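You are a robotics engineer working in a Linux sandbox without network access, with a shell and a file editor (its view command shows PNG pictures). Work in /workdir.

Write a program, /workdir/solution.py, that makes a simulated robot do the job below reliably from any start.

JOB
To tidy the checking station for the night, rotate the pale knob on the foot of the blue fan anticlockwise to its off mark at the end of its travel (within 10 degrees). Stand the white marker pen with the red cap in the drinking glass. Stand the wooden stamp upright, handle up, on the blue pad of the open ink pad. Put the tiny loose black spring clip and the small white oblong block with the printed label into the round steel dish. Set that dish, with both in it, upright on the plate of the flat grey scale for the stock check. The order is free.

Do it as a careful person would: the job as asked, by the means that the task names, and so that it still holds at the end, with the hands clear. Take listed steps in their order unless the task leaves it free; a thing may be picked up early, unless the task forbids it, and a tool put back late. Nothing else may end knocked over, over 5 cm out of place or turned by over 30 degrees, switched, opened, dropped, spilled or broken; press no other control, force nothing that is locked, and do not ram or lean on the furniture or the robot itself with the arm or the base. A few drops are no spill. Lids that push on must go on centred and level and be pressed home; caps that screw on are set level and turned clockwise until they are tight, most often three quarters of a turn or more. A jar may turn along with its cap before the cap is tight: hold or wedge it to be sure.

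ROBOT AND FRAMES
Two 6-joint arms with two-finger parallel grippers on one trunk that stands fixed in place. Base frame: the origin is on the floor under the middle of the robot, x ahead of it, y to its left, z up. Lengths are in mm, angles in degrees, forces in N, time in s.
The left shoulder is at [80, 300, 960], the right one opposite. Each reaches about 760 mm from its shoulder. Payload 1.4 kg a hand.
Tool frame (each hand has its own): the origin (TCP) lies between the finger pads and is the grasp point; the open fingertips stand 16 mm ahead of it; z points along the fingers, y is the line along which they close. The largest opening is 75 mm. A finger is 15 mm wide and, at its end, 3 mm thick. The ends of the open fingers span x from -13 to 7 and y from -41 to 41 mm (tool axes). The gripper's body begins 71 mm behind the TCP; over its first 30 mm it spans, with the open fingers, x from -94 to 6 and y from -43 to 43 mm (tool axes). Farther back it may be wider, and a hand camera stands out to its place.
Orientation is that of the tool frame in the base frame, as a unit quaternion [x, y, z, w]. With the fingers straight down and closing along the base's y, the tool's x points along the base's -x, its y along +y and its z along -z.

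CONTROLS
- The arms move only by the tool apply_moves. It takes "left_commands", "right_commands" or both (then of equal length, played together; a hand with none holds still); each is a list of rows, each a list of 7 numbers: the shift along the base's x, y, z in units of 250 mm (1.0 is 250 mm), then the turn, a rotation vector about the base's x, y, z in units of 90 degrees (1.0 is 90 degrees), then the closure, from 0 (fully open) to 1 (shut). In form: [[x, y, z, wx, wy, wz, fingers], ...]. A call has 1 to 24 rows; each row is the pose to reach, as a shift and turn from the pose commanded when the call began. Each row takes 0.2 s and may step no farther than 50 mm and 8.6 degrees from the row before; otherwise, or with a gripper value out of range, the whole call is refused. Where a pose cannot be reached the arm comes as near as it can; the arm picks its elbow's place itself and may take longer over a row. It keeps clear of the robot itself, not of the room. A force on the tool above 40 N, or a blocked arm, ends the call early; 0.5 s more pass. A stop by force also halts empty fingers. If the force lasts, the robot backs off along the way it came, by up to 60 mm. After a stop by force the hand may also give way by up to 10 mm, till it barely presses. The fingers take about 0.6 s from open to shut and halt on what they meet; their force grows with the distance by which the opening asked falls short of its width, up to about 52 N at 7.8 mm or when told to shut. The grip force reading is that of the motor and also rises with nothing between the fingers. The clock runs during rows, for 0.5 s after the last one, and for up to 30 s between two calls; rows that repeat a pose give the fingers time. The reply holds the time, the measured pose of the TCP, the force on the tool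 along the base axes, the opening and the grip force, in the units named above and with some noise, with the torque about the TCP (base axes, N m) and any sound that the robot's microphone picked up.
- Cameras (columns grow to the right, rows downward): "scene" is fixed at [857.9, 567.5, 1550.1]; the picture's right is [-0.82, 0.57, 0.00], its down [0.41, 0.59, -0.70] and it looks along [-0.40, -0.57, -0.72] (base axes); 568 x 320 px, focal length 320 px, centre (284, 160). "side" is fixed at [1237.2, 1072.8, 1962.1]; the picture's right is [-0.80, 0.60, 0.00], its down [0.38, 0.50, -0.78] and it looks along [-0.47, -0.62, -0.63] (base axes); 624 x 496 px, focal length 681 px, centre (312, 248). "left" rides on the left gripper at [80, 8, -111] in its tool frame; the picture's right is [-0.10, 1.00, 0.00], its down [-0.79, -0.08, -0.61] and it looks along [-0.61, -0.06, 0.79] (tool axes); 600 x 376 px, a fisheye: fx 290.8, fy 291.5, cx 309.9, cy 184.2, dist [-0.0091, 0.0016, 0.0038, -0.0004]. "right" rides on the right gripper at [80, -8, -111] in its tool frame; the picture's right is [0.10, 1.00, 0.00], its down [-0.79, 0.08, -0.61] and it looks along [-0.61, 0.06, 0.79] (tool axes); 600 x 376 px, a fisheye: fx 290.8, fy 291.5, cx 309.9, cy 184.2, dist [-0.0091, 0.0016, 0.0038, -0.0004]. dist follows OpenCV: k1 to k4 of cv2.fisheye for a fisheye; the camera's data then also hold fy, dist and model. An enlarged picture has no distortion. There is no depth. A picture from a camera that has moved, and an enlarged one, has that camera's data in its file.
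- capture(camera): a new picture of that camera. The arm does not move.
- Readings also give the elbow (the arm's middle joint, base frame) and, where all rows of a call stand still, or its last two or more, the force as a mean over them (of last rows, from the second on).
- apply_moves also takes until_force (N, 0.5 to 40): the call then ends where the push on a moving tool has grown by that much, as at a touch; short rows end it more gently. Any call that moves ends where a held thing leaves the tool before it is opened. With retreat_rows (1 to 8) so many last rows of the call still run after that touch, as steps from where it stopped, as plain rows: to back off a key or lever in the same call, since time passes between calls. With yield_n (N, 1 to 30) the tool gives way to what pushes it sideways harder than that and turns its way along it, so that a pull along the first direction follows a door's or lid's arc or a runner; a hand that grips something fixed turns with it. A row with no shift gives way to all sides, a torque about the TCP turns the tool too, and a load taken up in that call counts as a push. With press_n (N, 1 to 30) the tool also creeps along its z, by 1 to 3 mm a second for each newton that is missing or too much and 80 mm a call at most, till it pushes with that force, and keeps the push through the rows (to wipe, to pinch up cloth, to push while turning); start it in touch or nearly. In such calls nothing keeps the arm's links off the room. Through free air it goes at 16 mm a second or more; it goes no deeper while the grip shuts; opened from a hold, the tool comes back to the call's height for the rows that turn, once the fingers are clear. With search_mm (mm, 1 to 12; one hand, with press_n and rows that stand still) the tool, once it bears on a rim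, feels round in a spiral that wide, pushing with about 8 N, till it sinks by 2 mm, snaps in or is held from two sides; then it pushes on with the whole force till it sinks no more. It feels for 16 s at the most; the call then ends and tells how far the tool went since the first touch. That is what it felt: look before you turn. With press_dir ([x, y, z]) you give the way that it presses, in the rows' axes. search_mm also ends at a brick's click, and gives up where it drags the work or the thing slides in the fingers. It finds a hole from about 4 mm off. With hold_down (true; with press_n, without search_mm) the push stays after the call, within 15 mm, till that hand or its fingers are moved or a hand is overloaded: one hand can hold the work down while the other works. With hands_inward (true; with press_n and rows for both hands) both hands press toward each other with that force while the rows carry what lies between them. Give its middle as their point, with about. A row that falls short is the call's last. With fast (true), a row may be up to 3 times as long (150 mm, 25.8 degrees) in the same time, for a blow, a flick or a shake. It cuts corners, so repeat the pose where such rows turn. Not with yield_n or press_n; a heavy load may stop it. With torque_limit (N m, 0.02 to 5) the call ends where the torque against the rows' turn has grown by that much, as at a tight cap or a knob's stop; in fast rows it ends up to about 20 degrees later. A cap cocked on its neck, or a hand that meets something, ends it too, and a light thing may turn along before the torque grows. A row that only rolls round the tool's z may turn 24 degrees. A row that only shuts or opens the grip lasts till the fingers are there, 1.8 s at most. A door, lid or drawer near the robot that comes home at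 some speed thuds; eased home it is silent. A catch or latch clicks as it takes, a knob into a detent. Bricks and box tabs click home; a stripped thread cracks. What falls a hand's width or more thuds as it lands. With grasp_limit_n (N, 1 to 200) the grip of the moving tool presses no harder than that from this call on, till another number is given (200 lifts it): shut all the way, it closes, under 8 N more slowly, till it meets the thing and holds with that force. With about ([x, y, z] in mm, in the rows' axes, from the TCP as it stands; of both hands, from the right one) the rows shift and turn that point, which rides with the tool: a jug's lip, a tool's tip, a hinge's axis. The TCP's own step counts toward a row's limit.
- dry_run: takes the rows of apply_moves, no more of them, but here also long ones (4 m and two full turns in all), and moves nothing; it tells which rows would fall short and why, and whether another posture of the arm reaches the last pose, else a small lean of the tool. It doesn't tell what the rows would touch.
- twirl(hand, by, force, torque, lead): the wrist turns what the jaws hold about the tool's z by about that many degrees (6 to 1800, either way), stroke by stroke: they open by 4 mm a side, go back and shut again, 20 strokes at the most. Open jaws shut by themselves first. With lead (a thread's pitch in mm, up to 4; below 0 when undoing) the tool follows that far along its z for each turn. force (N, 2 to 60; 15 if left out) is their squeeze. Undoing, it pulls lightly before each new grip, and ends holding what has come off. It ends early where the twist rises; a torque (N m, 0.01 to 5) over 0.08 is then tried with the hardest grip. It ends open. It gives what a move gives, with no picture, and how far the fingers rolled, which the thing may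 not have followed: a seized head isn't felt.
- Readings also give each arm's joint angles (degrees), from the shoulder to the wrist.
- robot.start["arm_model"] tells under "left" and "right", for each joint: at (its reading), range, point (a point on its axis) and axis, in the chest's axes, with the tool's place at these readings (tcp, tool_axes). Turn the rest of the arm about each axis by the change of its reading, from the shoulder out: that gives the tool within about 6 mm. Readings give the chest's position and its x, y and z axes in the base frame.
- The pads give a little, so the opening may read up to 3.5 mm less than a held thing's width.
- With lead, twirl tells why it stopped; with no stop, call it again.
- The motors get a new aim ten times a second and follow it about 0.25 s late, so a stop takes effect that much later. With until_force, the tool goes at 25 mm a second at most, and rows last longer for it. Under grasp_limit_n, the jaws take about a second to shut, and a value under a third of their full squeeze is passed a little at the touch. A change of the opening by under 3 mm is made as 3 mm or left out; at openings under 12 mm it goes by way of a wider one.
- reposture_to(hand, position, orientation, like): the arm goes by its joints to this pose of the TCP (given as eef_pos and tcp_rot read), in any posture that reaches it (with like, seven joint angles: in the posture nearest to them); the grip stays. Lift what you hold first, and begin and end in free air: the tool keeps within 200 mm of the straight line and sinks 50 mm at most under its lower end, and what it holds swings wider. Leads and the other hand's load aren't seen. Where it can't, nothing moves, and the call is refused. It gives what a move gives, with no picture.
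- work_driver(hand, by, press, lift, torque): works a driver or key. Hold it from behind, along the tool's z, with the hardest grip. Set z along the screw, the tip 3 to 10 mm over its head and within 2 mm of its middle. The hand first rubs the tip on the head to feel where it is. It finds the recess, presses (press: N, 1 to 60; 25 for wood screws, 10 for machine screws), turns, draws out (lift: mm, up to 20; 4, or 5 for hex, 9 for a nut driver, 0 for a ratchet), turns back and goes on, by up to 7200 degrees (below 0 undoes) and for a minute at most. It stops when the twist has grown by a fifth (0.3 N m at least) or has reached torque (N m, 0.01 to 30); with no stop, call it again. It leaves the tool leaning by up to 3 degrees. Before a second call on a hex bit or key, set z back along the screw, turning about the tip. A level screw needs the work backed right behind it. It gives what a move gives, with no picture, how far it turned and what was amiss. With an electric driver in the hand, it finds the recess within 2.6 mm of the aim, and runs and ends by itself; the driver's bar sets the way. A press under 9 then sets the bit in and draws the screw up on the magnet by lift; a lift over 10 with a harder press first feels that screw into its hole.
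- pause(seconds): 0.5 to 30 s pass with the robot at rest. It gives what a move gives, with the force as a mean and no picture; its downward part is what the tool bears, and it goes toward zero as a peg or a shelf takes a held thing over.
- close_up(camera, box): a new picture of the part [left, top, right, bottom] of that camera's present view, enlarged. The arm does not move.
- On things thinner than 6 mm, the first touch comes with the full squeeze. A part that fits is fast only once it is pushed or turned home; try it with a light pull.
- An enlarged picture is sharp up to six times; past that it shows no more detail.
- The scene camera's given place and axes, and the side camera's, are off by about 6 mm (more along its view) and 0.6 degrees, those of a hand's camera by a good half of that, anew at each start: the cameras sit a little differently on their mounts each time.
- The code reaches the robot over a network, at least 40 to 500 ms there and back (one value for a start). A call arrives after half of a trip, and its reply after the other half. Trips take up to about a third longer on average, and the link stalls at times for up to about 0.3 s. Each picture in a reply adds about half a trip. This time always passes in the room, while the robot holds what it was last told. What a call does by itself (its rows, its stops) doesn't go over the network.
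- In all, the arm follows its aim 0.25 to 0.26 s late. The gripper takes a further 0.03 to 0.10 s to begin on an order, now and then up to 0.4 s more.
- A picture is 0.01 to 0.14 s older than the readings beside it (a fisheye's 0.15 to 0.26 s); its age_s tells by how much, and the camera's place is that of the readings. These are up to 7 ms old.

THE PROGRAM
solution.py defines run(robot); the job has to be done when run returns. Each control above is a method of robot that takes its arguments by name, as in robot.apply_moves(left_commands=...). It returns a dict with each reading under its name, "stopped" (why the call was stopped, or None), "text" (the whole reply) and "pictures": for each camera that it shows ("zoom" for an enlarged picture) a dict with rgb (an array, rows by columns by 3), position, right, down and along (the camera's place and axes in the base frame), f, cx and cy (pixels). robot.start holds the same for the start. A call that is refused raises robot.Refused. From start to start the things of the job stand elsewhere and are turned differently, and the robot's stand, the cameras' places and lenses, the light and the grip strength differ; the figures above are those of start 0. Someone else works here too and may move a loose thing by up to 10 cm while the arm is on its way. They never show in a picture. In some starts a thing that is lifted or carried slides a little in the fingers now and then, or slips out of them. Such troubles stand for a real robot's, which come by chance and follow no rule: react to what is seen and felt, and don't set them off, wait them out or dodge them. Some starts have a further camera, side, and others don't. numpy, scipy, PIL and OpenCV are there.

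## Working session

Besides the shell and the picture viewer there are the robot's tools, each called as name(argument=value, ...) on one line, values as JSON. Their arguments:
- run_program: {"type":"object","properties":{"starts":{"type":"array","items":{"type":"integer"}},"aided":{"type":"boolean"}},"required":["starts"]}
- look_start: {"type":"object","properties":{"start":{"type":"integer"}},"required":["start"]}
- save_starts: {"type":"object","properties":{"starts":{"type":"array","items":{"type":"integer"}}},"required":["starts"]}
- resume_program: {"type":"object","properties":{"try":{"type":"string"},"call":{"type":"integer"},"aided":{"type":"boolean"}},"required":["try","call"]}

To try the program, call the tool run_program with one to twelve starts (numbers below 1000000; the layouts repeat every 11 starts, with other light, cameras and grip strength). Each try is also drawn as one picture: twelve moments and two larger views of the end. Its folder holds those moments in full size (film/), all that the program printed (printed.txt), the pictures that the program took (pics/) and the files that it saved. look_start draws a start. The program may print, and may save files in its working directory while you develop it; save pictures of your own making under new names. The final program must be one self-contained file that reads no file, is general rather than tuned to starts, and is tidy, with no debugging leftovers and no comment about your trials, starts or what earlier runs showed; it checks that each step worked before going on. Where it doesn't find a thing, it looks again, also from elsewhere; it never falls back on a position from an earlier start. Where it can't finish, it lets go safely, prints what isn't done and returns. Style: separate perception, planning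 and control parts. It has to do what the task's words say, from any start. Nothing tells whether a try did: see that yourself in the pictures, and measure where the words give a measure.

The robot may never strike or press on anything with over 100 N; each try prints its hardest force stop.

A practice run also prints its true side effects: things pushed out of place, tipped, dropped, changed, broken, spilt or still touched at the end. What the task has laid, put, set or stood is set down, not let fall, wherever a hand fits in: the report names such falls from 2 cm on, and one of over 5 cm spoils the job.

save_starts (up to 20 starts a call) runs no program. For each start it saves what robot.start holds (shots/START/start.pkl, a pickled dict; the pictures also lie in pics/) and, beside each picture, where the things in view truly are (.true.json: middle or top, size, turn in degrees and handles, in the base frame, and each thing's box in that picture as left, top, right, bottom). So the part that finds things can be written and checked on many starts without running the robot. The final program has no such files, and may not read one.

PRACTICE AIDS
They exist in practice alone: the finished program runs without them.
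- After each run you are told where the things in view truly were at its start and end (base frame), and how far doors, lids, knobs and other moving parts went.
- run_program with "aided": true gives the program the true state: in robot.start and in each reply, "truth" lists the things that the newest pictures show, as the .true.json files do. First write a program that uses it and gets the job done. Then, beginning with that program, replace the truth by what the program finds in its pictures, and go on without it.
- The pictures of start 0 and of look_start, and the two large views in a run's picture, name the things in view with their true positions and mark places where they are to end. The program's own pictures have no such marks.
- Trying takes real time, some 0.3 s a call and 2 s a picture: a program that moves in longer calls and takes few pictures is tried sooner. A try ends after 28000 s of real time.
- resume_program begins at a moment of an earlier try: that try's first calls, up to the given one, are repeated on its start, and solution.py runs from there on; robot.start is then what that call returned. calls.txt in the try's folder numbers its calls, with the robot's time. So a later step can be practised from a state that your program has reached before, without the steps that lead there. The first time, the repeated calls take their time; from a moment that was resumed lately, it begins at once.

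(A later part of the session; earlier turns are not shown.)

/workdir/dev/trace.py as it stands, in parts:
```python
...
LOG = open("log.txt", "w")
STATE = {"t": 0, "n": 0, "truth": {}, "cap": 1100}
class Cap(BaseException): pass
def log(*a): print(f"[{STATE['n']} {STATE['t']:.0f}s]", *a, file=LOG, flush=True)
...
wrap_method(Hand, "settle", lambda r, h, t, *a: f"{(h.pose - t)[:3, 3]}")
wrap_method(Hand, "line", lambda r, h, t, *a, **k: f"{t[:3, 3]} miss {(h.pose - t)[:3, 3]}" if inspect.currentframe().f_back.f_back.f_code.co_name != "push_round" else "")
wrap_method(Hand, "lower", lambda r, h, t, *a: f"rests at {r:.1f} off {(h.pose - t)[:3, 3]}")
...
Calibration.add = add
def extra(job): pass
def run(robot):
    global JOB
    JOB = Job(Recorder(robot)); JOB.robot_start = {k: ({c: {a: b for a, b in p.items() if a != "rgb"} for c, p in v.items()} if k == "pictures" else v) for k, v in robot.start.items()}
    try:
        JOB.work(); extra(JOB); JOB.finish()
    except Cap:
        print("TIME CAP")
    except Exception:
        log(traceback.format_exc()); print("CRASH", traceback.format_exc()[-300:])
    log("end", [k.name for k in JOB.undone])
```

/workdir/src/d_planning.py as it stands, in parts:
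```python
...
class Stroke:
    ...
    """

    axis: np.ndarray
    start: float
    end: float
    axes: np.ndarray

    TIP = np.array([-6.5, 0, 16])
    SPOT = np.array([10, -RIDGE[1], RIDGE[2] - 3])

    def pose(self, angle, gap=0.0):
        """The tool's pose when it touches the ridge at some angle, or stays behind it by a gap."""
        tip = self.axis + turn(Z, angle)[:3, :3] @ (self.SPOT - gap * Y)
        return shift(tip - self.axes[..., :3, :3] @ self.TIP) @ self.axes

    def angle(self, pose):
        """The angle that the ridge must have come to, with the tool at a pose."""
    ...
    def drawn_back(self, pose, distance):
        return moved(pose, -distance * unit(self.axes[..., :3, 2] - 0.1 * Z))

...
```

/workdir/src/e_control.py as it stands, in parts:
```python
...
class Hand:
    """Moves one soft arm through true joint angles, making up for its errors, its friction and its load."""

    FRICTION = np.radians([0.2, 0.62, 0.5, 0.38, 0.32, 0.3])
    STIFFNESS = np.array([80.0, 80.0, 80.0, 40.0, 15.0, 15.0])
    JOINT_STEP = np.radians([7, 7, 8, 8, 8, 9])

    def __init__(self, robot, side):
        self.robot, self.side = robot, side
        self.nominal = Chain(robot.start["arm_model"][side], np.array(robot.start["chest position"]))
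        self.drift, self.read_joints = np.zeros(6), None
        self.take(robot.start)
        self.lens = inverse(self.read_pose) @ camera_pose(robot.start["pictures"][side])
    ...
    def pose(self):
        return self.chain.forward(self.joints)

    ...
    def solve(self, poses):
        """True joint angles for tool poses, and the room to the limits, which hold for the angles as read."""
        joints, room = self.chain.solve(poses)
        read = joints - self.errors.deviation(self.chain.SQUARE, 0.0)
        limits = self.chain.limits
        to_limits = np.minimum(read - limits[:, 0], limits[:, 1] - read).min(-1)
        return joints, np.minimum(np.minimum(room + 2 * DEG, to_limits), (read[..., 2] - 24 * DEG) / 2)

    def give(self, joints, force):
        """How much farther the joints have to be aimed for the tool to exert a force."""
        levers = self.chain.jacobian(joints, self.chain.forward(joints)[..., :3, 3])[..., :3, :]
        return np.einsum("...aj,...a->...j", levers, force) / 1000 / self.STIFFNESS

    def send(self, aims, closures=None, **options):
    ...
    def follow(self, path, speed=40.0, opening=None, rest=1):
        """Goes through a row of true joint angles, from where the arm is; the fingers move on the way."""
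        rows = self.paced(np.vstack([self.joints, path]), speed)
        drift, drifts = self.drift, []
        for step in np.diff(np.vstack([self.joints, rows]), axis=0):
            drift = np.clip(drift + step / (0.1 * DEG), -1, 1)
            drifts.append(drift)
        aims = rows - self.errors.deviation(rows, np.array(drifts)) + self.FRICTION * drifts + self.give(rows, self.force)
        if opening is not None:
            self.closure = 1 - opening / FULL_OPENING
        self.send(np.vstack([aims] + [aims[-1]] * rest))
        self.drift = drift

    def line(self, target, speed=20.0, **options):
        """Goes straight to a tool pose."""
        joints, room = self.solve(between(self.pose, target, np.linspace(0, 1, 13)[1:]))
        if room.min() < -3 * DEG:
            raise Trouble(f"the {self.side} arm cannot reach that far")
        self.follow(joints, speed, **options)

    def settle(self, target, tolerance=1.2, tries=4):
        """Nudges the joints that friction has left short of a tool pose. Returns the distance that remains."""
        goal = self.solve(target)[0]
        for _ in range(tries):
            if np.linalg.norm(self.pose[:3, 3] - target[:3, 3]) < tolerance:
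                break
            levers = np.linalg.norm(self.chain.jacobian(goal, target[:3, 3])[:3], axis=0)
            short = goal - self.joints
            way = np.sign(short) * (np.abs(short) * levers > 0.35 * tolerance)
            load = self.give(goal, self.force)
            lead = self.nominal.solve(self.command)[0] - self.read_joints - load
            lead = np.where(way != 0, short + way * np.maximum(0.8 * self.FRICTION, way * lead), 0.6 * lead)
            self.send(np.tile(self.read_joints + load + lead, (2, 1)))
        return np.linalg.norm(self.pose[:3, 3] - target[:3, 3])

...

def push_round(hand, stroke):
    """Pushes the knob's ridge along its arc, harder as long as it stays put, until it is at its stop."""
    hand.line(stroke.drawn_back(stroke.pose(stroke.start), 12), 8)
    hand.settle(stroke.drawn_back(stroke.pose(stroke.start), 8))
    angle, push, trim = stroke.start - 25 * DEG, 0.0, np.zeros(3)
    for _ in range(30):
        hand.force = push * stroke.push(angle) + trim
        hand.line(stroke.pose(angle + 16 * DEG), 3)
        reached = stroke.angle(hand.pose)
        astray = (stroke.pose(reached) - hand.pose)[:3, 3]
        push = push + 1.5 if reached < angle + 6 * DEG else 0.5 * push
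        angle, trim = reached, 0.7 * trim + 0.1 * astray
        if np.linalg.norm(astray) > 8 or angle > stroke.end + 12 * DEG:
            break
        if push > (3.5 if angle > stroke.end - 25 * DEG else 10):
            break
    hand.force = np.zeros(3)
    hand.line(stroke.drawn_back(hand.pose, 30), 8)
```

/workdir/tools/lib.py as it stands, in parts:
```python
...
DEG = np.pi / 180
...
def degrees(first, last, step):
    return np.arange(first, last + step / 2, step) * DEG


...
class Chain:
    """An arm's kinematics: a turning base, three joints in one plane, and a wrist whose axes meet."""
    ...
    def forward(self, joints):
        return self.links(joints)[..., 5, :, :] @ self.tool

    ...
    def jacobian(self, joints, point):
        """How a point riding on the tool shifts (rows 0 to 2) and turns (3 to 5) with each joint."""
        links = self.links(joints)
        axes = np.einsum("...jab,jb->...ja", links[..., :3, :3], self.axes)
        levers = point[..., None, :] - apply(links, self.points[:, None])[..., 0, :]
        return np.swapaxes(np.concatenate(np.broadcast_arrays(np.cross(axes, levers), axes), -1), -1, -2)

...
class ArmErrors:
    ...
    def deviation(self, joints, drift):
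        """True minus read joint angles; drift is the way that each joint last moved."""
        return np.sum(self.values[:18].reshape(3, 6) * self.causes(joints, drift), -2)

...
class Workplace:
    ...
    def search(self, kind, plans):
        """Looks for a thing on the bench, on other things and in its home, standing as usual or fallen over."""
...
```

```bash
cd /workdir; python - <<'EOF'
import re
p='src/e_control.py'; s=open(p).read()
s=s.replace('''    FRICTION = np.radians([0.2, 0.62, 0.5, 0.38, 0.32, 0.3])
''','''    FRICTION = np.radians([0.2, 0.15, 0.09, 0.2, 0.28, 0.28])
''')
s=s.replace('''    def give(self, joints, force):
        """How much farther the joints have to be aimed for the tool to exert a force."""
        levers = self.chain.jacobian(joints, self.chain.forward(joints)[..., :3, 3])[..., :3, :]
        return np.einsum("...aj,...a->...j", levers, force) / 1000 / self.STIFFNESS
''','''    def leads(self, joints):
        """How much farther the joints have to be aimed: to exert the tool's force, and to overcome friction."""
        levers = self.chain.jacobian(joints, self.chain.forward(joints)[..., :3, 3])[..., :3, :]
        work, weight = self.force @ levers / 1000, self.nominal.weight(joints)
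        return (work - 0.015 * weight) / self.STIFFNESS, self.FRICTION + 0.08 * np.abs(work - weight) / self.STIFFNESS
''')
s=s.replace('''        aims = rows - self.errors.deviation(rows, np.array(drifts)) + self.FRICTION * drifts + self.give(rows, self.force)
''','''        load, friction = self.leads(rows)
        aims = rows - self.errors.deviation(rows, np.array(drifts)) + load + friction * drifts
''')
s=s.replace('''        goal = self.solve(target)[0]
        for _ in range(tries):''','''        goal = self.solve(target)[0]
        load, friction = self.leads(goal)
        for _ in range(tries):''')
s=s.replace('''            load = self.give(goal, self.force)
''','')
s=s.replace("np.maximum(0.8 * self.FRICTION, way * lead)","np.maximum(0.8 * friction, way * lead)")
i=s.index("def push_round")
s=s[:i]+'''def push_round(hand, stroke):
    """Pushes the knob's ridge along its arc to its stop, and sets the fingertip on anew whenever it strays."""
    angle = stroke.start
    for _ in range(5):
        behind = stroke.drawn_back(stroke.pose(angle), 9)
        hand.line(behind, 8)
        hand.settle(behind)
        angle, strayed = push_on(hand, stroke, angle)
        hand.force = np.zeros(3)
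        if not strayed:
            break
    hand.line(stroke.drawn_back(hand.pose, 30), 8)


def push_on(hand, stroke, angle):
    """Pushes harder as long as the ridge stays put. Returns the angle reached, and whether the fingertip strayed."""
    at, push = angle - 25 * DEG, 0.0
    for _ in range(25):
        hand.force = push * stroke.push(at)
        hand.line(stroke.pose(at + 16 * DEG), 3)
        before, at = at, stroke.angle(hand.pose)
        if np.abs(hand.pose - stroke.pose(at))[:3, 3].max() > 5:
            return angle, True
        angle, push = max(angle, at), push + 1.5 if at < before + 6 * DEG else 0.6 * push
        if push > (4 if at > stroke.end - 8 * DEG else 10) or at > stroke.end + 12 * DEG:
            break
    return angle, False
'''
open(p,'w').write(s)
p='src/d_planning.py'; s=open(p).read()
s=s.replace("RIDGE[2] - 3])","RIDGE[2] - 4.5])")
open(p,'w').write(s)
p='dev/trace.py'; s=open(p).read()
s=s.replace('f_code.co_name != "push_round"','f_code.co_name != "push_on"')
s=s.replace("def extra(job): pass","""_send = Hand.send
SENDS = []
def send(h, aims, *a, **k):
    before = h.read_joints; _send(h, aims, *a, **k)
    SENDS.append(dict(n=STATE["n"], side=h.side, aims=np.array(aims), before=before, after=h.read_joints, force=h.force.copy(), caller=inspect.currentframe().f_back.f_code.co_name))
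Hand.send = send
def extra(job): pass""")
s=s.replace('''    log("end",''','''    pickle.dump(SENDS, open("sends.pkl", "wb"))
    log("end",''')
open(p,'w').write(s)
EOF
grep -n "give\|FRICTION" src/*.py dev/*.py; sed -i 's/"cap": 1100/"cap": 1300/' dev/trace.py; python build.py trace; cat /tmp/p1.py | head -40
```

```text
src/b_cameras.py:109:        """The share of a box, given by its corners, that is in plain view."""
src/b_cameras.py:163:    Each joint is off by a constant, gives under its load and has some play. The camera sits a little off its mount,
src/e_control.py:8:    FRICTION = np.radians([0.2, 0.15, 0.09, 0.2, 0.28, 0.28])
src/e_control.py:61:        return (work - 0.015 * weight) / self.STIFFNESS, self.FRICTION + 0.08 * np.abs(work - weight) / self.STIFFNESS
src/e_control.py:64:        """Plays rows that aim the motors at the given joint angles."""
src/e_control.py:157:        """After a stop, gives the motors a known aim again: where the arm is."""
import sys; sys.path.insert(0,'/workdir/tools')
from replay import *
for n in sys.argv[1:]:
    hands,T,cl=world(n); t0=time.time(); out=[]
    def tr(k,home,T):
        res={s:plan_transfer(h,T[k],T[home],Obstacles(T.values(),cl)) for s,h in hands.items()}
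        s=min(res,key=lambda s:res[s][2]); g,r,c=res[s]
        out.append(f"{k.name} "+(f"{s[0]} {g.cost:.1f}+{r.cost:.1f}" if g else "NONE"))
        if g: return {**T,k:Thing(k,r.pose@g.load.pose)}
        return T
    T1=tr(BLOCK,DISH,T); T1=tr(CLIP,DISH,T1); out.append('||')
    T2=tr(DISH,SCALE,T); T2=tr(BLOCK,DISH,T2); T2=tr(CLIP,DISH,T2); T2=tr(STAMP,PAD,T2); T2=tr(PEN,GLASS,T2)
    print(n,round(time.time()-t0),'; '.join(out),flush=True)
```

run_program(starts=[100,101,102,103,104,105], aided=true)

```text
start 100: the program ran to its end; ended at 847 s after 496 calls; force stops 0; side effects: none; picture: runs/012_start100/film.png
truly, at the start (base frame, mm): desk fan speed dial middle [743.0, -127.0, 807.0], turned to 80.0 degrees (shut 0.0, open 120.0); marker pen middle [410.0, 225.0, 769.0], turned -171.0 degrees; tumbler middle [702.0, 205.0, 806.0], turned -127.0 degrees; rubber stamp middle [528.0, 242.0, 799.0], turned -83.0 degrees; ink pad top [481.0, 113.0, 774.0], turned -88.0 degrees; spare clip middle [652.0, 0.0, 767.0], turned -90.0 degrees; steel parts dish middle [428.0, -282.0, 781.0], turned 170.0 degrees; LED driver middle [572.0, -198.0, 771.0], turned 103.0 degrees; check scale pan top [503.0, -50.0, 778.0], turned -90.0 degrees; check scale tare button middle [399.0, -105.0, 779.0], slid to -0.0 (shut 0.0, open 2.0); ink pad middle [517.0, 114.0, 768.0], turned -88.0 degrees; check scale middle [485.0, -50.0, 769.0], turned -90.0 degrees; spring clip middle [683.0, 473.0, 783.0], turned to -0.0 degrees (shut 0.0, open 145.0); downlight housing middle [665.0, 550.0, 780.0], turned -77.0 degrees; housing's polybag middle [682.0, 538.0, 775.0]; desk fan middle [783.0, -184.0, 959.0], turned -145.0 degrees
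truly, at the end (base frame, mm): desk fan speed dial middle [743.0, -127.0, 807.0], turned to 0.6 degrees (shut 0.0, open 120.0); marker pen middle [703.0, 203.0, 840.0], turned 36.0 degrees; tumbler middle [702.0, 205.0, 806.0], turned -127.0 degrees; crate stand middle [152.0, 1915.0, 305.0], turned -90.0 degrees; rubber stamp middle [475.0, 111.0, 813.0], turned -89.0 degrees; ink pad top [481.0, 113.0, 774.0], turned -88.0 degrees; spare clip middle [652.0, 0.0, 767.0], turned -90.0 degrees; steel parts dish middle [500.0, -46.0, 799.0], turned -165.0 degrees; LED driver middle [512.0, -56.0, 803.0], turned -39.0 degrees; check scale pan top [503.0, -50.0, 778.0], turned -90.0 degrees; check scale tare button middle [399.0, -105.0, 779.0], slid to -0.0 (shut 0.0, open 2.0)
truly, parts that move: desk fan speed dial turns from 0 (shut) to 120 (open) degrees: 80 at the start, -0 to 80 on the way, 0.6 at the end; check scale tare button slides from 0 (shut) to 2 (open) mm: -0 at the start, -0 to -0 on the way, -0 at the end; spring clip turns from 0 (shut) to 145 (open) degrees: -0 at the start, -0 to -0 on the way, -0 at the end; desk fan vanes turns from 0 (shut) to 180 (open) degrees: 26191.7 at the start, 26191.7 to 413797 on the way, 413797 at the end; clear key slides from 0 (shut) to 7 (open) mm: -0 at the start, -0 to -0 on the way, -0 at the end; spring clip turns from 0 (shut) to 145 (open) degrees: -0 at the start, -0 to -0 on the way, -0 at the end; spring clip turns from 0 (shut) to 145 (open) degrees: -0 at the start, -0 to -0 on the way, -0 at the end; count key slides from 0 (shut) to 7 (open) mm: -0 at the start, -0 to -0 on the way, -0 at the end
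442s clip: there is no way to bring the clip to the dish
454s clip: there is no way to bring the clip to the dish
460s clip: there is no way to bring the clip to the dish
470s clip: there is no way to bring the clip to the dish
765s clip: there is no way to bring the clip to the dish
771s clip: there is no way to bring the clip to the dish
782s clip: there is no way to bring the clip to the dish
788s clip: there is no way to bring the clip to the dish
Not done: put the clip in the dish (there is no way to bring the clip to the dish).

start 101: the program ran to its end; ended at 785 s after 574 calls; force stops 0; side effects: none; picture: runs/012_start101/film.png
truly, at the start (base frame, mm): desk fan speed dial middle [743.0, -177.0, 807.0], turned to 80.0 degrees (shut 0.0, open 120.0); marker pen middle [441.0, 243.0, 769.0], turned 105.0 degrees; tumbler middle [703.0, 211.0, 806.0], turned -75.0 degrees; rubber stamp middle [590.0, 257.0, 799.0], turned -87.0 degrees; ink pad top [476.0, 97.0, 774.0], turned -118.0 degrees; spare clip middle [652.0, -50.0, 767.0], turned -90.0 degrees; steel parts dish middle [430.0, -318.0, 781.0], turned -11.0 degrees; LED driver middle [563.0, -317.0, 771.0], turned 84.0 degrees; check scale pan top [503.0, -100.0, 778.0], turned -90.0 degrees; check scale tare button middle [399.0, -155.0, 779.0], slid to -0.0 (shut 0.0, open 2.0); check scale middle [485.0, -100.0, 769.0], turned -90.0 degrees; ink pad middle [508.0, 80.0, 768.0], turned -118.0 degrees; spring clip middle [683.0, 423.0, 783.0], turned to -0.0 degrees (shut 0.0, open 145.0); downlight housing middle [665.0, 500.0, 780.0], turned -77.0 degrees; housing's polybag middle [682.0, 488.0, 775.0]; spring clip middle [647.0, 577.0, 783.0], turned to -0.0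 degrees (shut 0.0, open 145.0)
truly, at the end (base frame, mm): desk fan speed dial middle [743.0, -177.0, 807.0], turned to 0.0 degrees (shut 0.0, open 120.0); marker pen middle [710.0, 209.0, 840.0], turned 8.0 degrees; tumbler middle [704.0, 211.0, 806.0], turned -75.0 degrees; rubber stamp middle [476.0, 97.0, 813.0], turned -118.0 degrees; ink pad top [476.0, 97.0, 774.0], turned -118.0 degrees; spare clip middle [518.0, -86.0, 799.0], turned -94.0 degrees; steel parts dish middle [497.0, -105.0, 799.0], turned 14.0 degrees; LED driver middle [483.0, -120.0, 803.0], turned 159.0 degrees; check scale pan top [503.0, -100.0, 778.0], turned -90.0 degrees; check scale tare button middle [399.0, -155.0, 779.0], slid to -0.0 (shut 0.0, open 2.0)
truly, parts that move: desk fan speed dial turns from 0 (shut) to 120 (open) degrees: 80 at the start, -0 to 80 on the way, 0 at the end; check scale tare button slides from 0 (shut) to 2 (open) mm: -0 at the start, -0 to -0 on the way, -0 at the end; spring clip turns from 0 (shut) to 145 (open) degrees: -0 at the start, -0 to -0 on the way, -0 at the end; spring clip turns from 0 (shut) to 145 (open) degrees: -0 at the start, -0 to -0 on the way, -0 at the end; desk fan vanes turns from 0 (shut) to 180 (open) degrees: 25458.6 at the start, 25458.6 to 383656 on the way, 383656 at the end; clear key slides from 0 (shut) to 7 (open) mm: -0 at the start, -0 to -0 on the way, -0 at the end; count key slides from 0 (shut) to 7 (open) mm: -0 at the start, -0 to -0 on the way, -0 at the end; spring clip turns from 0 (shut) to 145 (open) degrees: -0 at the start, -0 to -0 on the way, -0 at the end
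556s pen: the left arm was stopped (stopped in row 7 (left hand): the held thing left the tool; the commanded pose is now the measured one)

start 102: the program ran to its end; ended at 679 s after 514 calls; force stops 0; side effects: none; picture: runs/012_start102/film.png
truly, at the start (base frame, mm): desk fan speed dial middle [693.0, -127.0, 807.0], turned to 80.0 degrees (shut 0.0, open 120.0); marker pen middle [326.0, 126.0, 769.0], turned -87.0 degrees; tumbler middle [596.0, 286.0, 806.0], turned -65.0 degrees; rubber stamp middle [473.0, 303.0, 799.0], turned -21.0 degrees; ink pad top [424.0, 136.0, 774.0], turned -72.0 degrees; spare clip middle [602.0, 0.0, 767.0], turned -90.0 degrees; steel parts dish middle [423.0, -282.0, 781.0], turned -89.0 degrees; LED driver middle [550.0, -230.0, 771.0], turned -90.0 degrees; check scale pan top [453.0, -50.0, 778.0], turned -90.0 degrees; ink pad middle [459.0, 147.0, 768.0], turned -72.0 degrees; check scale tare button middle [349.0, -105.0, 779.0], slid to -0.0 (shut 0.0, open 2.0); check scale middle [435.0, -50.0, 769.0], turned -90.0 degrees; spring clip middle [633.0, 473.0, 783.0], turned to -0.0 degrees (shut 0.0, open 145.0); downlight housing middle [615.0, 550.0, 780.0], turned -77.0 degrees; housing's polybag middle [632.0, 538.0, 775.0]; desk fan middle [733.0, -184.0, 959.0], turned -145.0 degrees
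truly, at the end (base frame, mm): desk fan speed dial middle [693.0, -127.0, 807.0], turned to 0.6 degrees (shut 0.0, open 120.0); marker pen middle [603.0, 276.0, 831.0], turned -43.0 degrees; tumbler middle [596.0, 286.0, 806.0], turned -65.0 degrees; rubber stamp middle [420.0, 136.0, 813.0], turned -72.0 degrees; ink pad top [424.0, 136.0, 774.0], turned -72.0 degrees; spare clip middle [428.0, -68.0, 799.0], turned -94.0 degrees; steel parts dish middle [451.0, -45.0, 799.0], turned -60.0 degrees; LED driver middle [438.0, -30.0, 803.0], turned -38.0 degrees; check scale pan top [453.0, -50.0, 778.0], turned -90.0 degrees; check scale tare button middle [349.0, -105.0, 779.0], slid to -0.0 (shut 0.0, open 2.0); ink pad middle [459.0, 147.0, 768.0], turned -72.0 degrees
truly, parts that move: desk fan speed dial turns from 0 (shut) to 120 (open) degrees: 80 at the start, 0 to 80 on the way, 0.6 at the end; check scale tare button slides from 0 (shut) to 2 (open) mm: -0 at the start, -0 to -0 on the way, -0 at the end; spring clip turns from 0 (shut) to 145 (open) degrees: -0 at the start, -0 to -0 on the way, -0 at the end; desk fan vanes turns from 0 (shut) to 180 (open) degrees: 25863.1 at the start, 25863.1 to 348628 on the way, 348628 at the end; clear key slides from 0 (shut) to 7 (open) mm: -0 at the start, -0 to -0 on the way, -0 at the end; count key slides from 0 (shut) to 7 (open) mm: -0 at the start, -0 to -0 on the way, -0 at the end; spring clip turns from 0 (shut) to 145 (open) degrees: -0 at the start, -0 to -0 on the way, -0 at the end; spring clip turns from 0 (shut) to 145 (open) degrees: -0 at the start, -0 to -0 on the way, -0 at the end

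start 103: the program ran to its end; ended at 719 s after 514 calls; force stops 0; side effects: none; picture: runs/012_start103/film.png
truly, at the start (base frame, mm): desk fan speed dial middle [743.0, -127.0, 807.0], turned to 80.0 degrees (shut 0.0, open 120.0); marker pen middle [380.0, 170.0, 769.0], turned -90.0 degrees; tumbler middle [690.0, 154.0, 806.0], turned -74.0 degrees; rubber stamp middle [622.0, 328.0, 799.0], turned -152.0 degrees; ink pad top [521.0, 163.0, 774.0], turned -20.0 degrees; spare clip middle [652.0, 0.0, 767.0], turned -90.0 degrees; steel parts dish middle [475.0, -278.0, 781.0], turned -99.0 degrees; LED driver middle [600.0, -230.0, 771.0], turned -90.0 degrees; check scale pan top [503.0, -50.0, 778.0], turned -90.0 degrees; ink pad middle [533.0, 197.0, 768.0], turned -20.0 degrees; check scale tare button middle [399.0, -105.0, 779.0], slid to -0.0 (shut 0.0, open 2.0); check scale middle [485.0, -50.0, 769.0], turned -90.0 degrees; spring clip middle [683.0, 473.0, 783.0], turned to -0.0 degrees (shut 0.0, open 145.0); downlight housing middle [665.0, 550.0, 780.0], turned -77.0 degrees; housing's polybag middle [682.0, 538.0, 775.0]; desk fan middle [783.0, -184.0, 959.0], turned -145.0 degrees
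truly, at the end (base frame, mm): desk fan speed dial middle [743.0, -127.0, 807.0], turned to 0.3 degrees (shut 0.0, open 120.0); marker pen middle [694.0, 151.0, 840.0], turned 59.0 degrees; tumbler middle [690.0, 154.0, 806.0], turned -74.0 degrees; crate stand middle [152.0, 1915.0, 305.0], turned -90.0 degrees; rubber stamp middle [522.0, 164.0, 813.0], turned 158.0 degrees; ink pad top [521.0, 163.0, 774.0], turned -20.0 degrees; spare clip middle [485.0, -77.0, 799.0], turned -114.0 degrees; steel parts dish middle [501.0, -49.0, 799.0], turned -84.0 degrees; LED driver middle [518.0, -35.0, 803.0], turned -80.0 degrees; check scale pan top [503.0, -50.0, 778.0], turned -90.0 degrees; check scale tare button middle [399.0, -105.0, 779.0], slid to -0.0 (shut 0.0, open 2.0)
truly, parts that move: desk fan speed dial turns from 0 (shut) to 120 (open) degrees: 80 at the start, -0 to 80 on the way, 0.3 at the end; check scale tare button slides from 0 (shut) to 2 (open) mm: -0 at the start, -0 to -0 on the way, -0 at the end; spring clip turns from 0 (shut) to 145 (open) degrees: -0 at the start, -0 to -0 on the way, -0 at the end; desk fan vanes turns from 0 (shut) to 180 (open) degrees: 26318.1 at the start, 26318.1 to 365411 on the way, 365411 at the end; clear key slides from 0 (shut) to 7 (open) mm: -0 at the start, -0 to -0 on the way, -0 at the end; spring clip turns from 0 (shut) to 145 (open) degrees: -0 at the start, -0 to -0 on the way, -0 at the end; spring clip turns from 0 (shut) to 145 (open) degrees: -0 at the start, -0 to -0 on the way, -0 at the end; count key slides from 0 (shut) to 7 (open) mm: -0 at the start, -0 to -0 on the way, -0 at the end
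187s dish: the dish is no longer where it was

start 104: the program ran to its end; ended at 832 s after 541 calls; force stops 0; side effects: none; picture: runs/012_start104/film.png
truly, at the start (base frame, mm): desk fan speed dial middle [743.0, -127.0, 807.0], turned to 80.0 degrees (shut 0.0, open 120.0); marker pen middle [426.0, 263.0, 769.0], turned -143.0 degrees; tumbler middle [672.0, 127.0, 806.0], turned 114.0 degrees; rubber stamp middle [439.0, 363.0, 799.0], turned -65.0 degrees; ink pad top [443.0, 116.0, 774.0], turned -76.0 degrees; spare clip middle [652.0, 0.0, 767.0], turned -90.0 degrees; steel parts dish middle [470.0, -282.0, 781.0], turned 75.0 degrees; LED driver middle [600.0, -230.0, 771.0], turned -90.0 degrees; check scale pan top [503.0, -50.0, 778.0], turned -90.0 degrees; check scale tare button middle [399.0, -105.0, 779.0], slid to -0.0 (shut 0.0, open 2.0); ink pad middle [478.0, 125.0, 768.0], turned -76.0 degrees; check scale middle [485.0, -50.0, 769.0], turned -90.0 degrees; spring clip middle [683.0, 473.0, 783.0], turned to -0.0 degrees (shut 0.0, open 145.0); downlight housing middle [665.0, 550.0, 780.0], turned -77.0 degrees; housing's polybag middle [682.0, 538.0, 775.0]; desk fan middle [783.0, -184.0, 959.0], turned -145.0 degrees
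truly, at the end (base frame, mm): desk fan speed dial middle [743.0, -127.0, 807.0], turned to 0.0 degrees (shut 0.0, open 120.0); marker pen middle [681.0, 128.0, 840.0], turned 28.0 degrees; tumbler middle [672.0, 127.0, 806.0], turned 114.0 degrees; crate stand middle [152.0, 1915.0, 305.0], turned -90.0 degrees; rubber stamp middle [437.0, 119.0, 813.0], turned -83.0 degrees; ink pad top [443.0, 116.0, 774.0], turned -76.0 degrees; spare clip middle [480.0, -82.0, 799.0], turned -97.0 degrees; steel parts dish middle [497.0, -54.0, 799.0], turned 102.0 degrees; LED driver middle [512.0, -67.0, 803.0], turned 137.0 degrees; check scale pan top [503.0, -50.0, 778.0], turned -90.0 degrees; check scale tare button middle [399.0, -105.0, 779.0], slid to -0.0 (shut 0.0, open 2.0); ink pad middle [478.0, 125.0, 768.0], turned -76.0 degrees
truly, parts that move: desk fan speed dial turns from 0 (shut) to 120 (open) degrees: 80 at the start, -0 to 80 on the way, 0 at the end; check scale tare button slides from 0 (shut) to 2 (open) mm: -0 at the start, -0 to -0 on the way, -0 at the end; spring clip turns from 0 (shut) to 145 (open) degrees: -0 at the start, -0 to -0 on the way, -0 at the end; desk fan vanes turns from 0 (shut) to 180 (open) degrees: 26065.3 at the start, 26065.3 to 462937 on the way, 462937 at the end; clear key slides from 0 (shut) to 7 (open) mm: -0 at the start, -0 to -0 on the way, -0 at the end; spring clip turns from 0 (shut) to 145 (open) degrees: -0 at the start, -0 to -0 on the way, -0 at the end; spring clip turns from 0 (shut) to 145 (open) degrees: -0 at the start, -0 to -0 on the way, -0 at the end; count key slides from 0 (shut) to 7 (open) mm: -0 at the start, -0 to -0 on the way, -0 at the end

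start 105: the program ran to its end; ended at 1303 s after 813 calls; force stops 0; side effects: none; picture: runs/012_start105/film.png
truly, at the start (base frame, mm): desk fan speed dial middle [693.0, -277.0, 807.0], turned to 80.0 degrees (shut 0.0, open 120.0); marker pen middle [330.0, 20.0, 769.0], turned -90.0 degrees; tumbler middle [620.0, 123.0, 806.0], turned 99.0 degrees; crate stand middle [102.0, 1765.0, 305.0], turned -90.0 degrees; rubber stamp middle [328.0, 184.0, 799.0], turned -111.0 degrees; ink pad top [431.0, 54.0, 774.0], turned -89.0 degrees; spare clip middle [602.0, -150.0, 767.0], turned -90.0 degrees; steel parts dish middle [376.0, -414.0, 781.0], turned -113.0 degrees; LED driver middle [527.0, -369.0, 771.0], turned -94.0 degrees; check scale pan top [453.0, -200.0, 778.0], turned -90.0 degrees; check scale tare button middle [349.0, -255.0, 779.0], slid to -0.0 (shut 0.0, open 2.0); check scale middle [435.0, -200.0, 769.0], turned -90.0 degrees; spring clip middle [633.0, 323.0, 783.0], turned to -0.0 degrees (shut 0.0, open 145.0); downlight housing middle [615.0, 400.0, 780.0], turned -77.0 degrees; housing's polybag middle [632.0, 388.0, 775.0]; ink pad middle [467.0, 55.0, 768.0], turned -89.0 degrees
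truly, at the end (base frame, mm): desk fan speed dial middle [693.0, -276.0, 807.0], turned to 60.0 degrees (shut 0.0, open 120.0); marker pen middle [330.0, 20.0, 769.0], turned -90.0 degrees; tumbler middle [620.0, 123.0, 806.0], turned 99.0 degrees; crate stand middle [102.0, 1765.0, 305.0], turned -90.0 degrees; rubber stamp middle [328.0, 184.0, 799.0], turned -111.0 degrees; ink pad top [431.0, 54.0, 774.0], turned -89.0 degrees; spare clip middle [602.0, -150.0, 767.0], turned -90.0 degrees; steel parts dish middle [376.0, -414.0, 781.0], turned -113.0 degrees; LED driver middle [527.0, -369.0, 771.0], turned -94.0 degrees; check scale pan top [453.0, -200.0, 778.0], turned -90.0 degrees; check scale tare button middle [349.0, -255.0, 779.0], slid to -0.0 (shut 0.0, open 2.0); check scale middle [435.0, -200.0, 769.0], turned -90.0 degrees; clear key middle [676.0, -179.0, 818.0], slid to -0.0 (shut 0.0, open 7.0); desk fan middle [733.0, -334.0, 959.0], turned -145.0 degrees; downlight housing middle [615.0, 400.0, 780.0], turned -77.0 degrees; count key middle [676.0, -145.0, 818.0], slid to -0.0 (shut 0.0, open 7.0)
truly, parts that move: desk fan speed dial turns from 0 (shut) to 120 (open) degrees: 80 at the start, 58.5 to 80 on the way, 60 at the end; check scale tare button slides from 0 (shut) to 2 (open) mm: -0 at the start, -0 to -0 on the way, -0 at the end; spring clip turns from 0 (shut) to 145 (open) degrees: -0 at the start, -0 to -0 on the way, -0 at the end; clear key slides from 0 (shut) to 7 (open) mm: -0 at the start, -0 to -0 on the way, -0 at the end; count key slides from 0 (shut) to 7 (open) mm: -0 at the start, -0 to -0 on the way, -0 at the end; desk fan vanes turns from 0 (shut) to 180 (open) degrees: 26166.4 at the start, 26166.4 to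 3.21895e+06 on the way, 3.21895e+06 at the end; spring clip turns from 0 (shut) to 145 (open) degrees: -0 at the start, -0 to -0 on the way, -0 at the end; spring clip turns from 0 (shut) to 145 (open) degrees: -0 at the start, -0 to -0 on the way, -0 at the end
342s knob: the knob stays 62 degrees from the mark
632s knob: the knob stays 59 degrees from the mark
930s knob: the knob stays 62 degrees from the mark
1249s knob: the knob stays 62 degrees from the mark
TIME CAP
```

```bash
cd /workdir; cat > /tmp/kl.py <<'EOF'
import sys,re
for f in sys.argv[1:]:
    print(f); line=''; n=0
    for l in open(f):
        m=re.search(r'left (\S+) off \[(.*?)\] F (\S+) felt \[(.*?),(.*?),',l)
        if m: o=[float(x) for x in m[2].split()]; line+=f" {m[1]}/{o[0]:.0f},{o[1]:.0f},{o[2]:.0f}/F{float(m[3]):.0f}/{float(m[4]):.0f}"
        elif 'click' in l: line+=' CLICK'
        elif 'settle' in l and n: line+=' |'
        elif 'read_knob' in l:
            if line.strip(' |'): print('   ',line)
            if line.strip(' |') or not n: print('  ',l.split(']')[0],l.split('true')[1].split(']')[1].strip(), l.split('true')[-1].strip()); n+=1
            line=''
            if n>6: break
        elif '==== knob True' in l: break
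EOF
python /tmp/kl.py runs/012_start10{0,1,2,3,4,5}/log.txt
```

```text
runs/012_start100/log.txt
   [63 121s setting 75.4 80.0
     | 90/-4,-3,-4/F0/-8 CLICK 75/-3,-3,-4/F0/-7 64/-1,-1,-3/F0/-5 53/-0,-1,-2/F0/-4 47/-0,-1,-2/F0/-6 43/-0,-2,-3/F0/-6 30/0,-3,-2/F2/-8 23/0,-2,-2/F1/-7 CLICK 7/1,-1,-0/F0/-3 5/1,-1,-3/F0/-9 1/1,-1,-3/F2/-8 -2/0,0,-3/F3/-8
   [101 190s setting -0.1 0.6
runs/012_start101/log.txt
   [74 117s setting 75.7 80.0
     | CLICK 77/-2,-2,-3/F0/-11 71/-2,-2,-2/F0/-9 49/0,2,1/F2/-3 41/0,-0,-2/F1/-7 34/0,-0,-2/F0/-7 28/0,-1,-2/F0/-7 CLICK 10/0,-1,-1/F2/-4 4/1,-1,-2/F1/-8 1/0,-0,-2/F3/-7
   [114 177s setting 0.2 0.0
runs/012_start102/log.txt
   [73 107s setting 79.4 80.0
     | CLICK 83/-1,-1,4/F0/-9 80/-1,-1,4/F0/-10 72/-1,-0,5/F2/-10 68/-0,-0,4/F1/-8 35/-0,3,7/F2/-6 | 81/0,0,-0/F0/-5 66/0,0,0/F0/-3 55/0,0,0/F0/-4 46/-0,-0,-2/F0/-5 42/-0,-1,-4/F0/-5 38/-0,-2,-3/F2/-7 25/0,-2,-3/F3/-8 CLICK 10/1,-2,-1/F2/-5 4/1,-1,-3/F1/-7 2/1,-1,-4/F3/-6
   [118 169s setting 2.0 0.6
runs/012_start103/log.txt
   [66 104s setting 77.3 80.0
     | 89/-3,-2,-5/F0/-5 | CLICK 85/-2,-1,-2/F0/-7 74/-1,-2,-3/F0/-8 72/-1,-2,-3/F0/-8 68/-1,-1,-3/F2/-9 52/-0,-1,-2/F3/-8 31/-0,1,0/F2/-6 26/0,-1,-3/F1/-8 14/1,-1,-2/F3/-8 CLICK 1/0,-0,0/F2/-6 -1/1,-1,-3/F1/-8 -4/0,-0,-3/F2/-10 -8/-0,0,-3/F4/-8
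   [104 163s setting 0.1 0.3
runs/012_start104/log.txt
   [66 118s setting 76.3 80.0
     | 91/-4,-3,-8/F0/-9 | CLICK 84/-2,-1,-0/F0/-7 75/-2,-2,-3/F0/-8 75/-2,-2,-3/F0/-10 74/-2,-2,-3/F2/-9 74/-1,-2,-3/F3/-11 64/-2,-4,-6/F5/-6 | 88/-2,-1,-2/F0/-11 82/-1,-1,-3/F0/-4 75/-2,-2,-3/F2/-10 73/-2,-2,-3/F1/-11 73/-1,-2,-3/F2/-11 70/-1,-2,-4/F4/-15 69/-1,-2,-3/F6/-15 63/-1,-2,-3/F7/-13 61/-1,-2,-3/F4/-13 50/-0,-2,-3/F6/-9 42/-0,-1,-3/F3/-9 36/0,-1,-2/F2/-6 30/0,-2,-2/F4/-7 27/0,-2,-2/F2/-5 20/1,-2,-3/F4/-10 CLICK 4/-0,0,-0/F2/-7 1/0,0,-3/F1/-6 -8/-1,1,-3/F3/-11 -7/0,-0,-4/F2/-11 -17/1,-1,-1/F3/-4
   [121 217s setting 0.1 0.0
runs/012_start105/log.txt
   [71 117s setting 77.3 80.0
     | 92/-3,-2,-5/F0/-6 83/-3,-3,-6/F0/-5 | 94/-3,-2,-2/F0/-6 88/-3,-2,-6/F0/-7 | 90/-3,-2,-5/F0/-6 | 88/-3,-2,-6/F0/-7 | 92/-3,-2,-5/F0/-7 80/-3,-3,-6/F0/-6
   [116 187s setting 74.9 76.6
     | 84/-3,-3,-4/F0/-6 76/-3,-3,-7/F0/-4 | 90/-3,-2,-5/F0/-6 | 90/-3,-2,-5/F0/-5 85/-3,-2,-5/F0/-5 | 87/-3,-2,-5/F0/-6 81/-3,-3,-6/F0/-5 | 89/-2,-2,-4/F0/-5 83/-3,-2,-6/F0/-6
   [157 255s setting 72.1 73.4
     | 89/-2,-2,-4/F0/-6 80/-3,-2,-5/F0/-5 | 87/-2,-2,-4/F0/-4 CLICK 75/-2,-2,-4/F0/-5 67/-1,-2,-3/F0/-5 64/-2,-3,-4/F0/-6 59/-1,-2,-6/F2/-4 | 79/-1,-1,-2/F0/-4 67/-1,-2,-3/F0/-6 62/-2,-3,-7/F0/-4 | 77/-1,-1,-2/F0/-4 66/-1,-2,-3/F0/-5 61/-2,-3,-6/F0/-6 | 77/-1,-1,-2/F0/-4 73/-1,-1,-3/F0/-5 66/-1,-2,-3/F2/-8 61/-2,-3,-6/F1/-8
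   [210 342s setting 61.6 59.9
     | 72/-1,-1,-3/F0/-5 63/-2,-3,-4/F0/-6 59/-2,-3,-6/F0/-6 | 72/-1,-1,-2/F0/-3 67/-1,-2,-3/F0/-8 66/-1,-2,-3/F2/-8 58/-1,-3,-6/F3/-5 | 75/-1,-1,-3/F0/-4 65/-1,-2,-3/F0/-7 60/-2,-3,-6/F0/-5 | 73/-1,-1,-0/F0/-4 64/-2,-3,-4/F0/-6 58/-2,-4,-6/F0/-4 | 68/-1,-2,-3/F0/-2 63/-2,-3,-4/F0/-6 54/-1,-3,-6/F2/-7
   [279 453s setting 61.1 59.9
     | 72/-1,-1,-3/F0/-4 64/-2,-3,-4/F0/-8 58/-1,-3,-7/F0/-3 | 75/-1,-1,-2/F0/-6 71/-1,-1,-4/F0/-8 63/-1,-2,-5/F2/-6 58/-1,-3,-7/F1/-6 | 74/-1,-1,-4/F0/-6 65/-2,-2,-4/F0/-3 63/-2,-3,-6/F0/-6 | 74/-1,-1,-2/F0/-4 66/-2,-2,-4/F0/-8 63/-2,-3,-6/F0/-4 | 72/-1,-1,-4/F0/-5 65/-1,-2,-4/F0/-8 63/-2,-3,-6/F0/-6
   [341 549s setting 61.8 59.9
     | 71/-1,-1,-3/F0/-7 63/-2,-3,-4/F0/-4 55/-1,-3,-7/F0/-6 | 71/-1,-1,-3/F0/-6 62/-2,-3,-4/F0/-4 57/-1,-3,-6/F0/-4 | 70/-1,-2,-3/F0/-6 64/-2,-3,-5/F0/-6 54/-1,-3,-7/F0/-5 | 70/-1,-1,-3/F0/-7 59/-1,-3,-6/F0/-4 | 71/-1,-1,-3/F0/-6 62/-2,-3,-7/F0/-5
   [392 632s setting 59.1 60.0
```

```bash
cd /workdir; cat > /tmp/sd.py <<'EOF'
import sys; sys.path.insert(0,'tools')
import pickle, numpy as np
from lib import *
np.set_printoptions(precision=2, suppress=True, linewidth=200, floatmode='fixed', sign=' ')
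S=pickle.load(open(f'runs/{sys.argv[1]}/sends.pkl','rb'))
st=pickle.load(open('shots/0/start.pkl','rb'))
ch=Chain(st['arm_model']['right'], np.array(st['chest position']))
a,b=int(sys.argv[2]),int(sys.argv[3])
for s in S:
    if a<=s['n']<=b:
        print(s['n'],s['caller'][:3],len(s['aims']),'move',np.degrees(s['after']-s['before']),'lead',np.degrees(s['aims'][-1]-s['after']),'F',np.linalg.norm(s['force']).round(1))
        last=s
print(np.degrees(last['after']), ch.weight(last['after'])); print(ch.jacobian(last['after'], ch.forward(last['after'])[:3,3])[:3]*DEG)
EOF
grep -n "angle left\|settle\|line" runs/012_start105/log.txt | sed -n 48,70p | cut -c1-120; python /tmp/sd.py 012_start105 168 190
```

```text
78:[179 292s] angle left 67 off [-1.3 -1.9 -3.3] F 0.0 felt [-5.0, -0.6, 2.9] 
79:[180 294s] angle left 64 off [-1.6 -2.7 -4. ] F 0.0 felt [-6.2, -0.2, 2.8] 
80:[181 296s] angle left 59 off [-1.1 -2.5 -6.4] F 1.5 felt [-4.1, 0.2, 2.2] 
81:[182 298s] line [ 644.5 -299.   826.3] miss [ 0.3  0.  -0.9] 
82:[182 298s] settle [ 0.3  0.  -0.9] 
83:[183 300s] angle left 79 off [-0.6 -0.6 -2.1] F 0.0 felt [-3.8, -1.9, 2.3] 
84:[184 302s] angle left 67 off [-1.3 -2.  -2.9] F 0.0 felt [-5.6, 0.1, 0.7] 
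85:[185 303s] angle left 62 off [-1.8 -3.3 -6.7] F 0.0 felt [-4.4, 0.0, 2.5] 
86:[186 305s] line [ 644.5 -299.   826.3] miss [ 0.2 -0.1 -1.7] 
87:[187 306s] settle [-1.   0.4 -0.2] 
88:[188 308s] angle left 77 off [-0.7 -0.8 -2.4] F 0.0 felt [-3.8, -0.5, 3.0] 
89:[189 310s] angle left 66 off [-1.2 -1.9 -3. ] F 0.0 felt [-5.2, -0.4, 2.2] 
90:[190 312s] angle left 61 off [-1.8 -3.4 -5.8] F 0.0 felt [-5.6, 0.4, 2.4] 
91:[191 314s] line [ 644.5 -299.   826.3] miss [ 0.4  0.5 -0.6] 
92:[191 314s] settle [ 0.4  0.5 -0.6] 
93:[192 316s] angle left 77 off [-0.7 -0.8 -2.4] F 0.0 felt [-4.2, -1.3, 3.1] 
94:[193 318s] angle left 73 off [-0.9 -1.1 -3.1] F 0.0 felt [-5.1, -0.1, 1.6] 
95:[194 320s] angle left 66 off [-1.4 -2.1 -2.8] F 1.5 felt [-7.9, -0.4, 2.1] 
96:[195 322s] angle left 61 off [-1.6 -3.2 -6. ] F 0.9 felt [-8.4, -0.7, 3.3] 
97:[196 324s] line [ 624.3 -303.   829.6] miss [ 0.4 -0.3 -2. ] 
114:[237 387s] line [ 645.  -299.   826.2] miss [0.5 0.1 0.8] 
115:[237 387s] settle [0.5 0.1 0.8] 
116:[238 389s] angle left 72 off [-1.  -1.3 -3.1] F 0.0 felt [-5.0, -0.8, 1.8] 
169 fol 8 move [-0.08  4.73 -6.86  1.72 -0.12 -0.14] lead [-0.27  0.73 -0.44  0.68 -0.37 -0.49] F 0.0
170 set 2 move [-0.10  0.10 -0.00  0.60 -0.08 -0.05] lead [-0.25  0.70 -0.52  0.40 -0.14 -0.25] F 0.0
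171 set 2 move [ 0.00  0.08 -0.45 -0.27  0.06 -0.02] lead [-0.15  0.29 -0.15 -0.34 -0.14 -0.13] F 0.0
172 set 2 move [-0.02 -0.15  0.03  0.18 -0.09  0.05] lead [-0.07 -0.70  0.57 -0.40  0.01 -0.13] F 0.0
173 set 2 move [ 0.25  0.06  0.41 -0.23  0.01  0.07] lead [-0.05 -0.52  0.51 -0.37 -0.01 -0.15] F 0.0
174 fol 7 move [ 0.26  1.52 -1.95  1.02  0.15  0.03] lead [ 0.21  0.74 -0.89  0.15  0.19 -0.52] F 0.0
175 fol 6 move [-0.44  0.39 -0.27  0.03  0.36 -0.28] lead [-0.25  0.40 -0.75 -0.29 -0.83 -0.32] F 0.0
176 fol 6 move [-0.03 -1.79  1.85 -0.77 -0.50 -0.06] lead [-0.18 -1.04  0.60 -0.64 -0.28 -0.21] F 0.0
177 fol 7 move [ 0.39  1.63 -1.71  0.63  0.32  0.12] lead [ 0.08  0.50 -0.76  0.26 -0.07  0.13] F 0.0
178 fol 6 move [-0.62 -0.06 -0.31  0.63 -0.32 -0.05] lead [-0.09 -0.05 -0.63 -0.27 -0.39 -0.05] F 0.0
179 fol 6 move [-0.07  0.14 -0.34 -0.03  0.07 -0.15] lead [-0.29  0.64 -0.62 -0.80 -0.71 -0.30] F 0.0
180 fol 6 move [-0.12  0.07 -0.11  0.21  0.07 -0.04] lead [-0.31  0.68 -0.79 -0.86 -0.91 -0.31] F 0.0
181 fol 6 move [-0.23  0.28 -0.43  0.55 -0.63 -0.03] lead [-0.13  0.41 -0.79 -1.45 -0.58 -0.37] F 1.5
182 fol 6 move [ 0.86 -2.03  2.76 -1.75  0.58  0.21] lead [ 0.15 -0.98  0.54 -0.76  0.09  0.13] F 0.0
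183 fol 7 move [ 0.22  1.64 -2.02  0.46  0.24  0.25] lead [ 0.05  0.53 -0.44  0.27 -0.33  0.08] F 0.0
184 fol 6 move [-0.76  0.02 -0.15  0.39 -0.30 -0.30] lead [-0.17  0.41 -0.55  0.02 -0.59 -0.36] F 0.0
185 fol 6 move [-0.16  0.53 -0.31  0.18  0.15 -0.12] lead [-0.25  0.26 -0.66 -0.31 -0.96 -0.33] F 0.0
186 fol 6 move [ 0.65 -1.96  2.56 -1.52 -0.30  0.05] lead [ 0.20 -1.21  0.45 -0.29 -0.34  0.12] F 0.0
187 set 2 move [-0.03 -0.56  0.41  0.33 -0.21  0.04] lead [ 0.15 -0.98  0.20  0.04  0.01  0.03] F 0.0
188 fol 8 move [ 0.21  1.81 -2.63  1.29  0.52  0.29] lead [ 0.15  0.70 -0.33 -0.41  0.11  0.15] F 0.0
189 fol 6 move [-0.65  0.24 -0.08 -0.37 -0.12 -0.09] lead [-0.22  0.58 -0.57 -0.62 -0.66 -0.55] F 0.0
190 fol 6 move [-0.24  0.32 -0.24  0.32 -0.05 -0.05] lead [-0.19  0.42 -0.71 -0.72 -0.81 -0.58] F 0.0
[  7.31  53.40 106.45 -51.69  97.36 -91.43] [-0.00 11.14  4.39  1.56 -0.05  0.06]
[[ -0.20  -2.14  -4.86  -1.24  -0.72  -0.24]
 [ 10.44  -0.27  -0.62  -0.16  -2.89  -0.05]
 [  0.00 -10.03  -6.33  -3.87   0.35  -0.73]]
```

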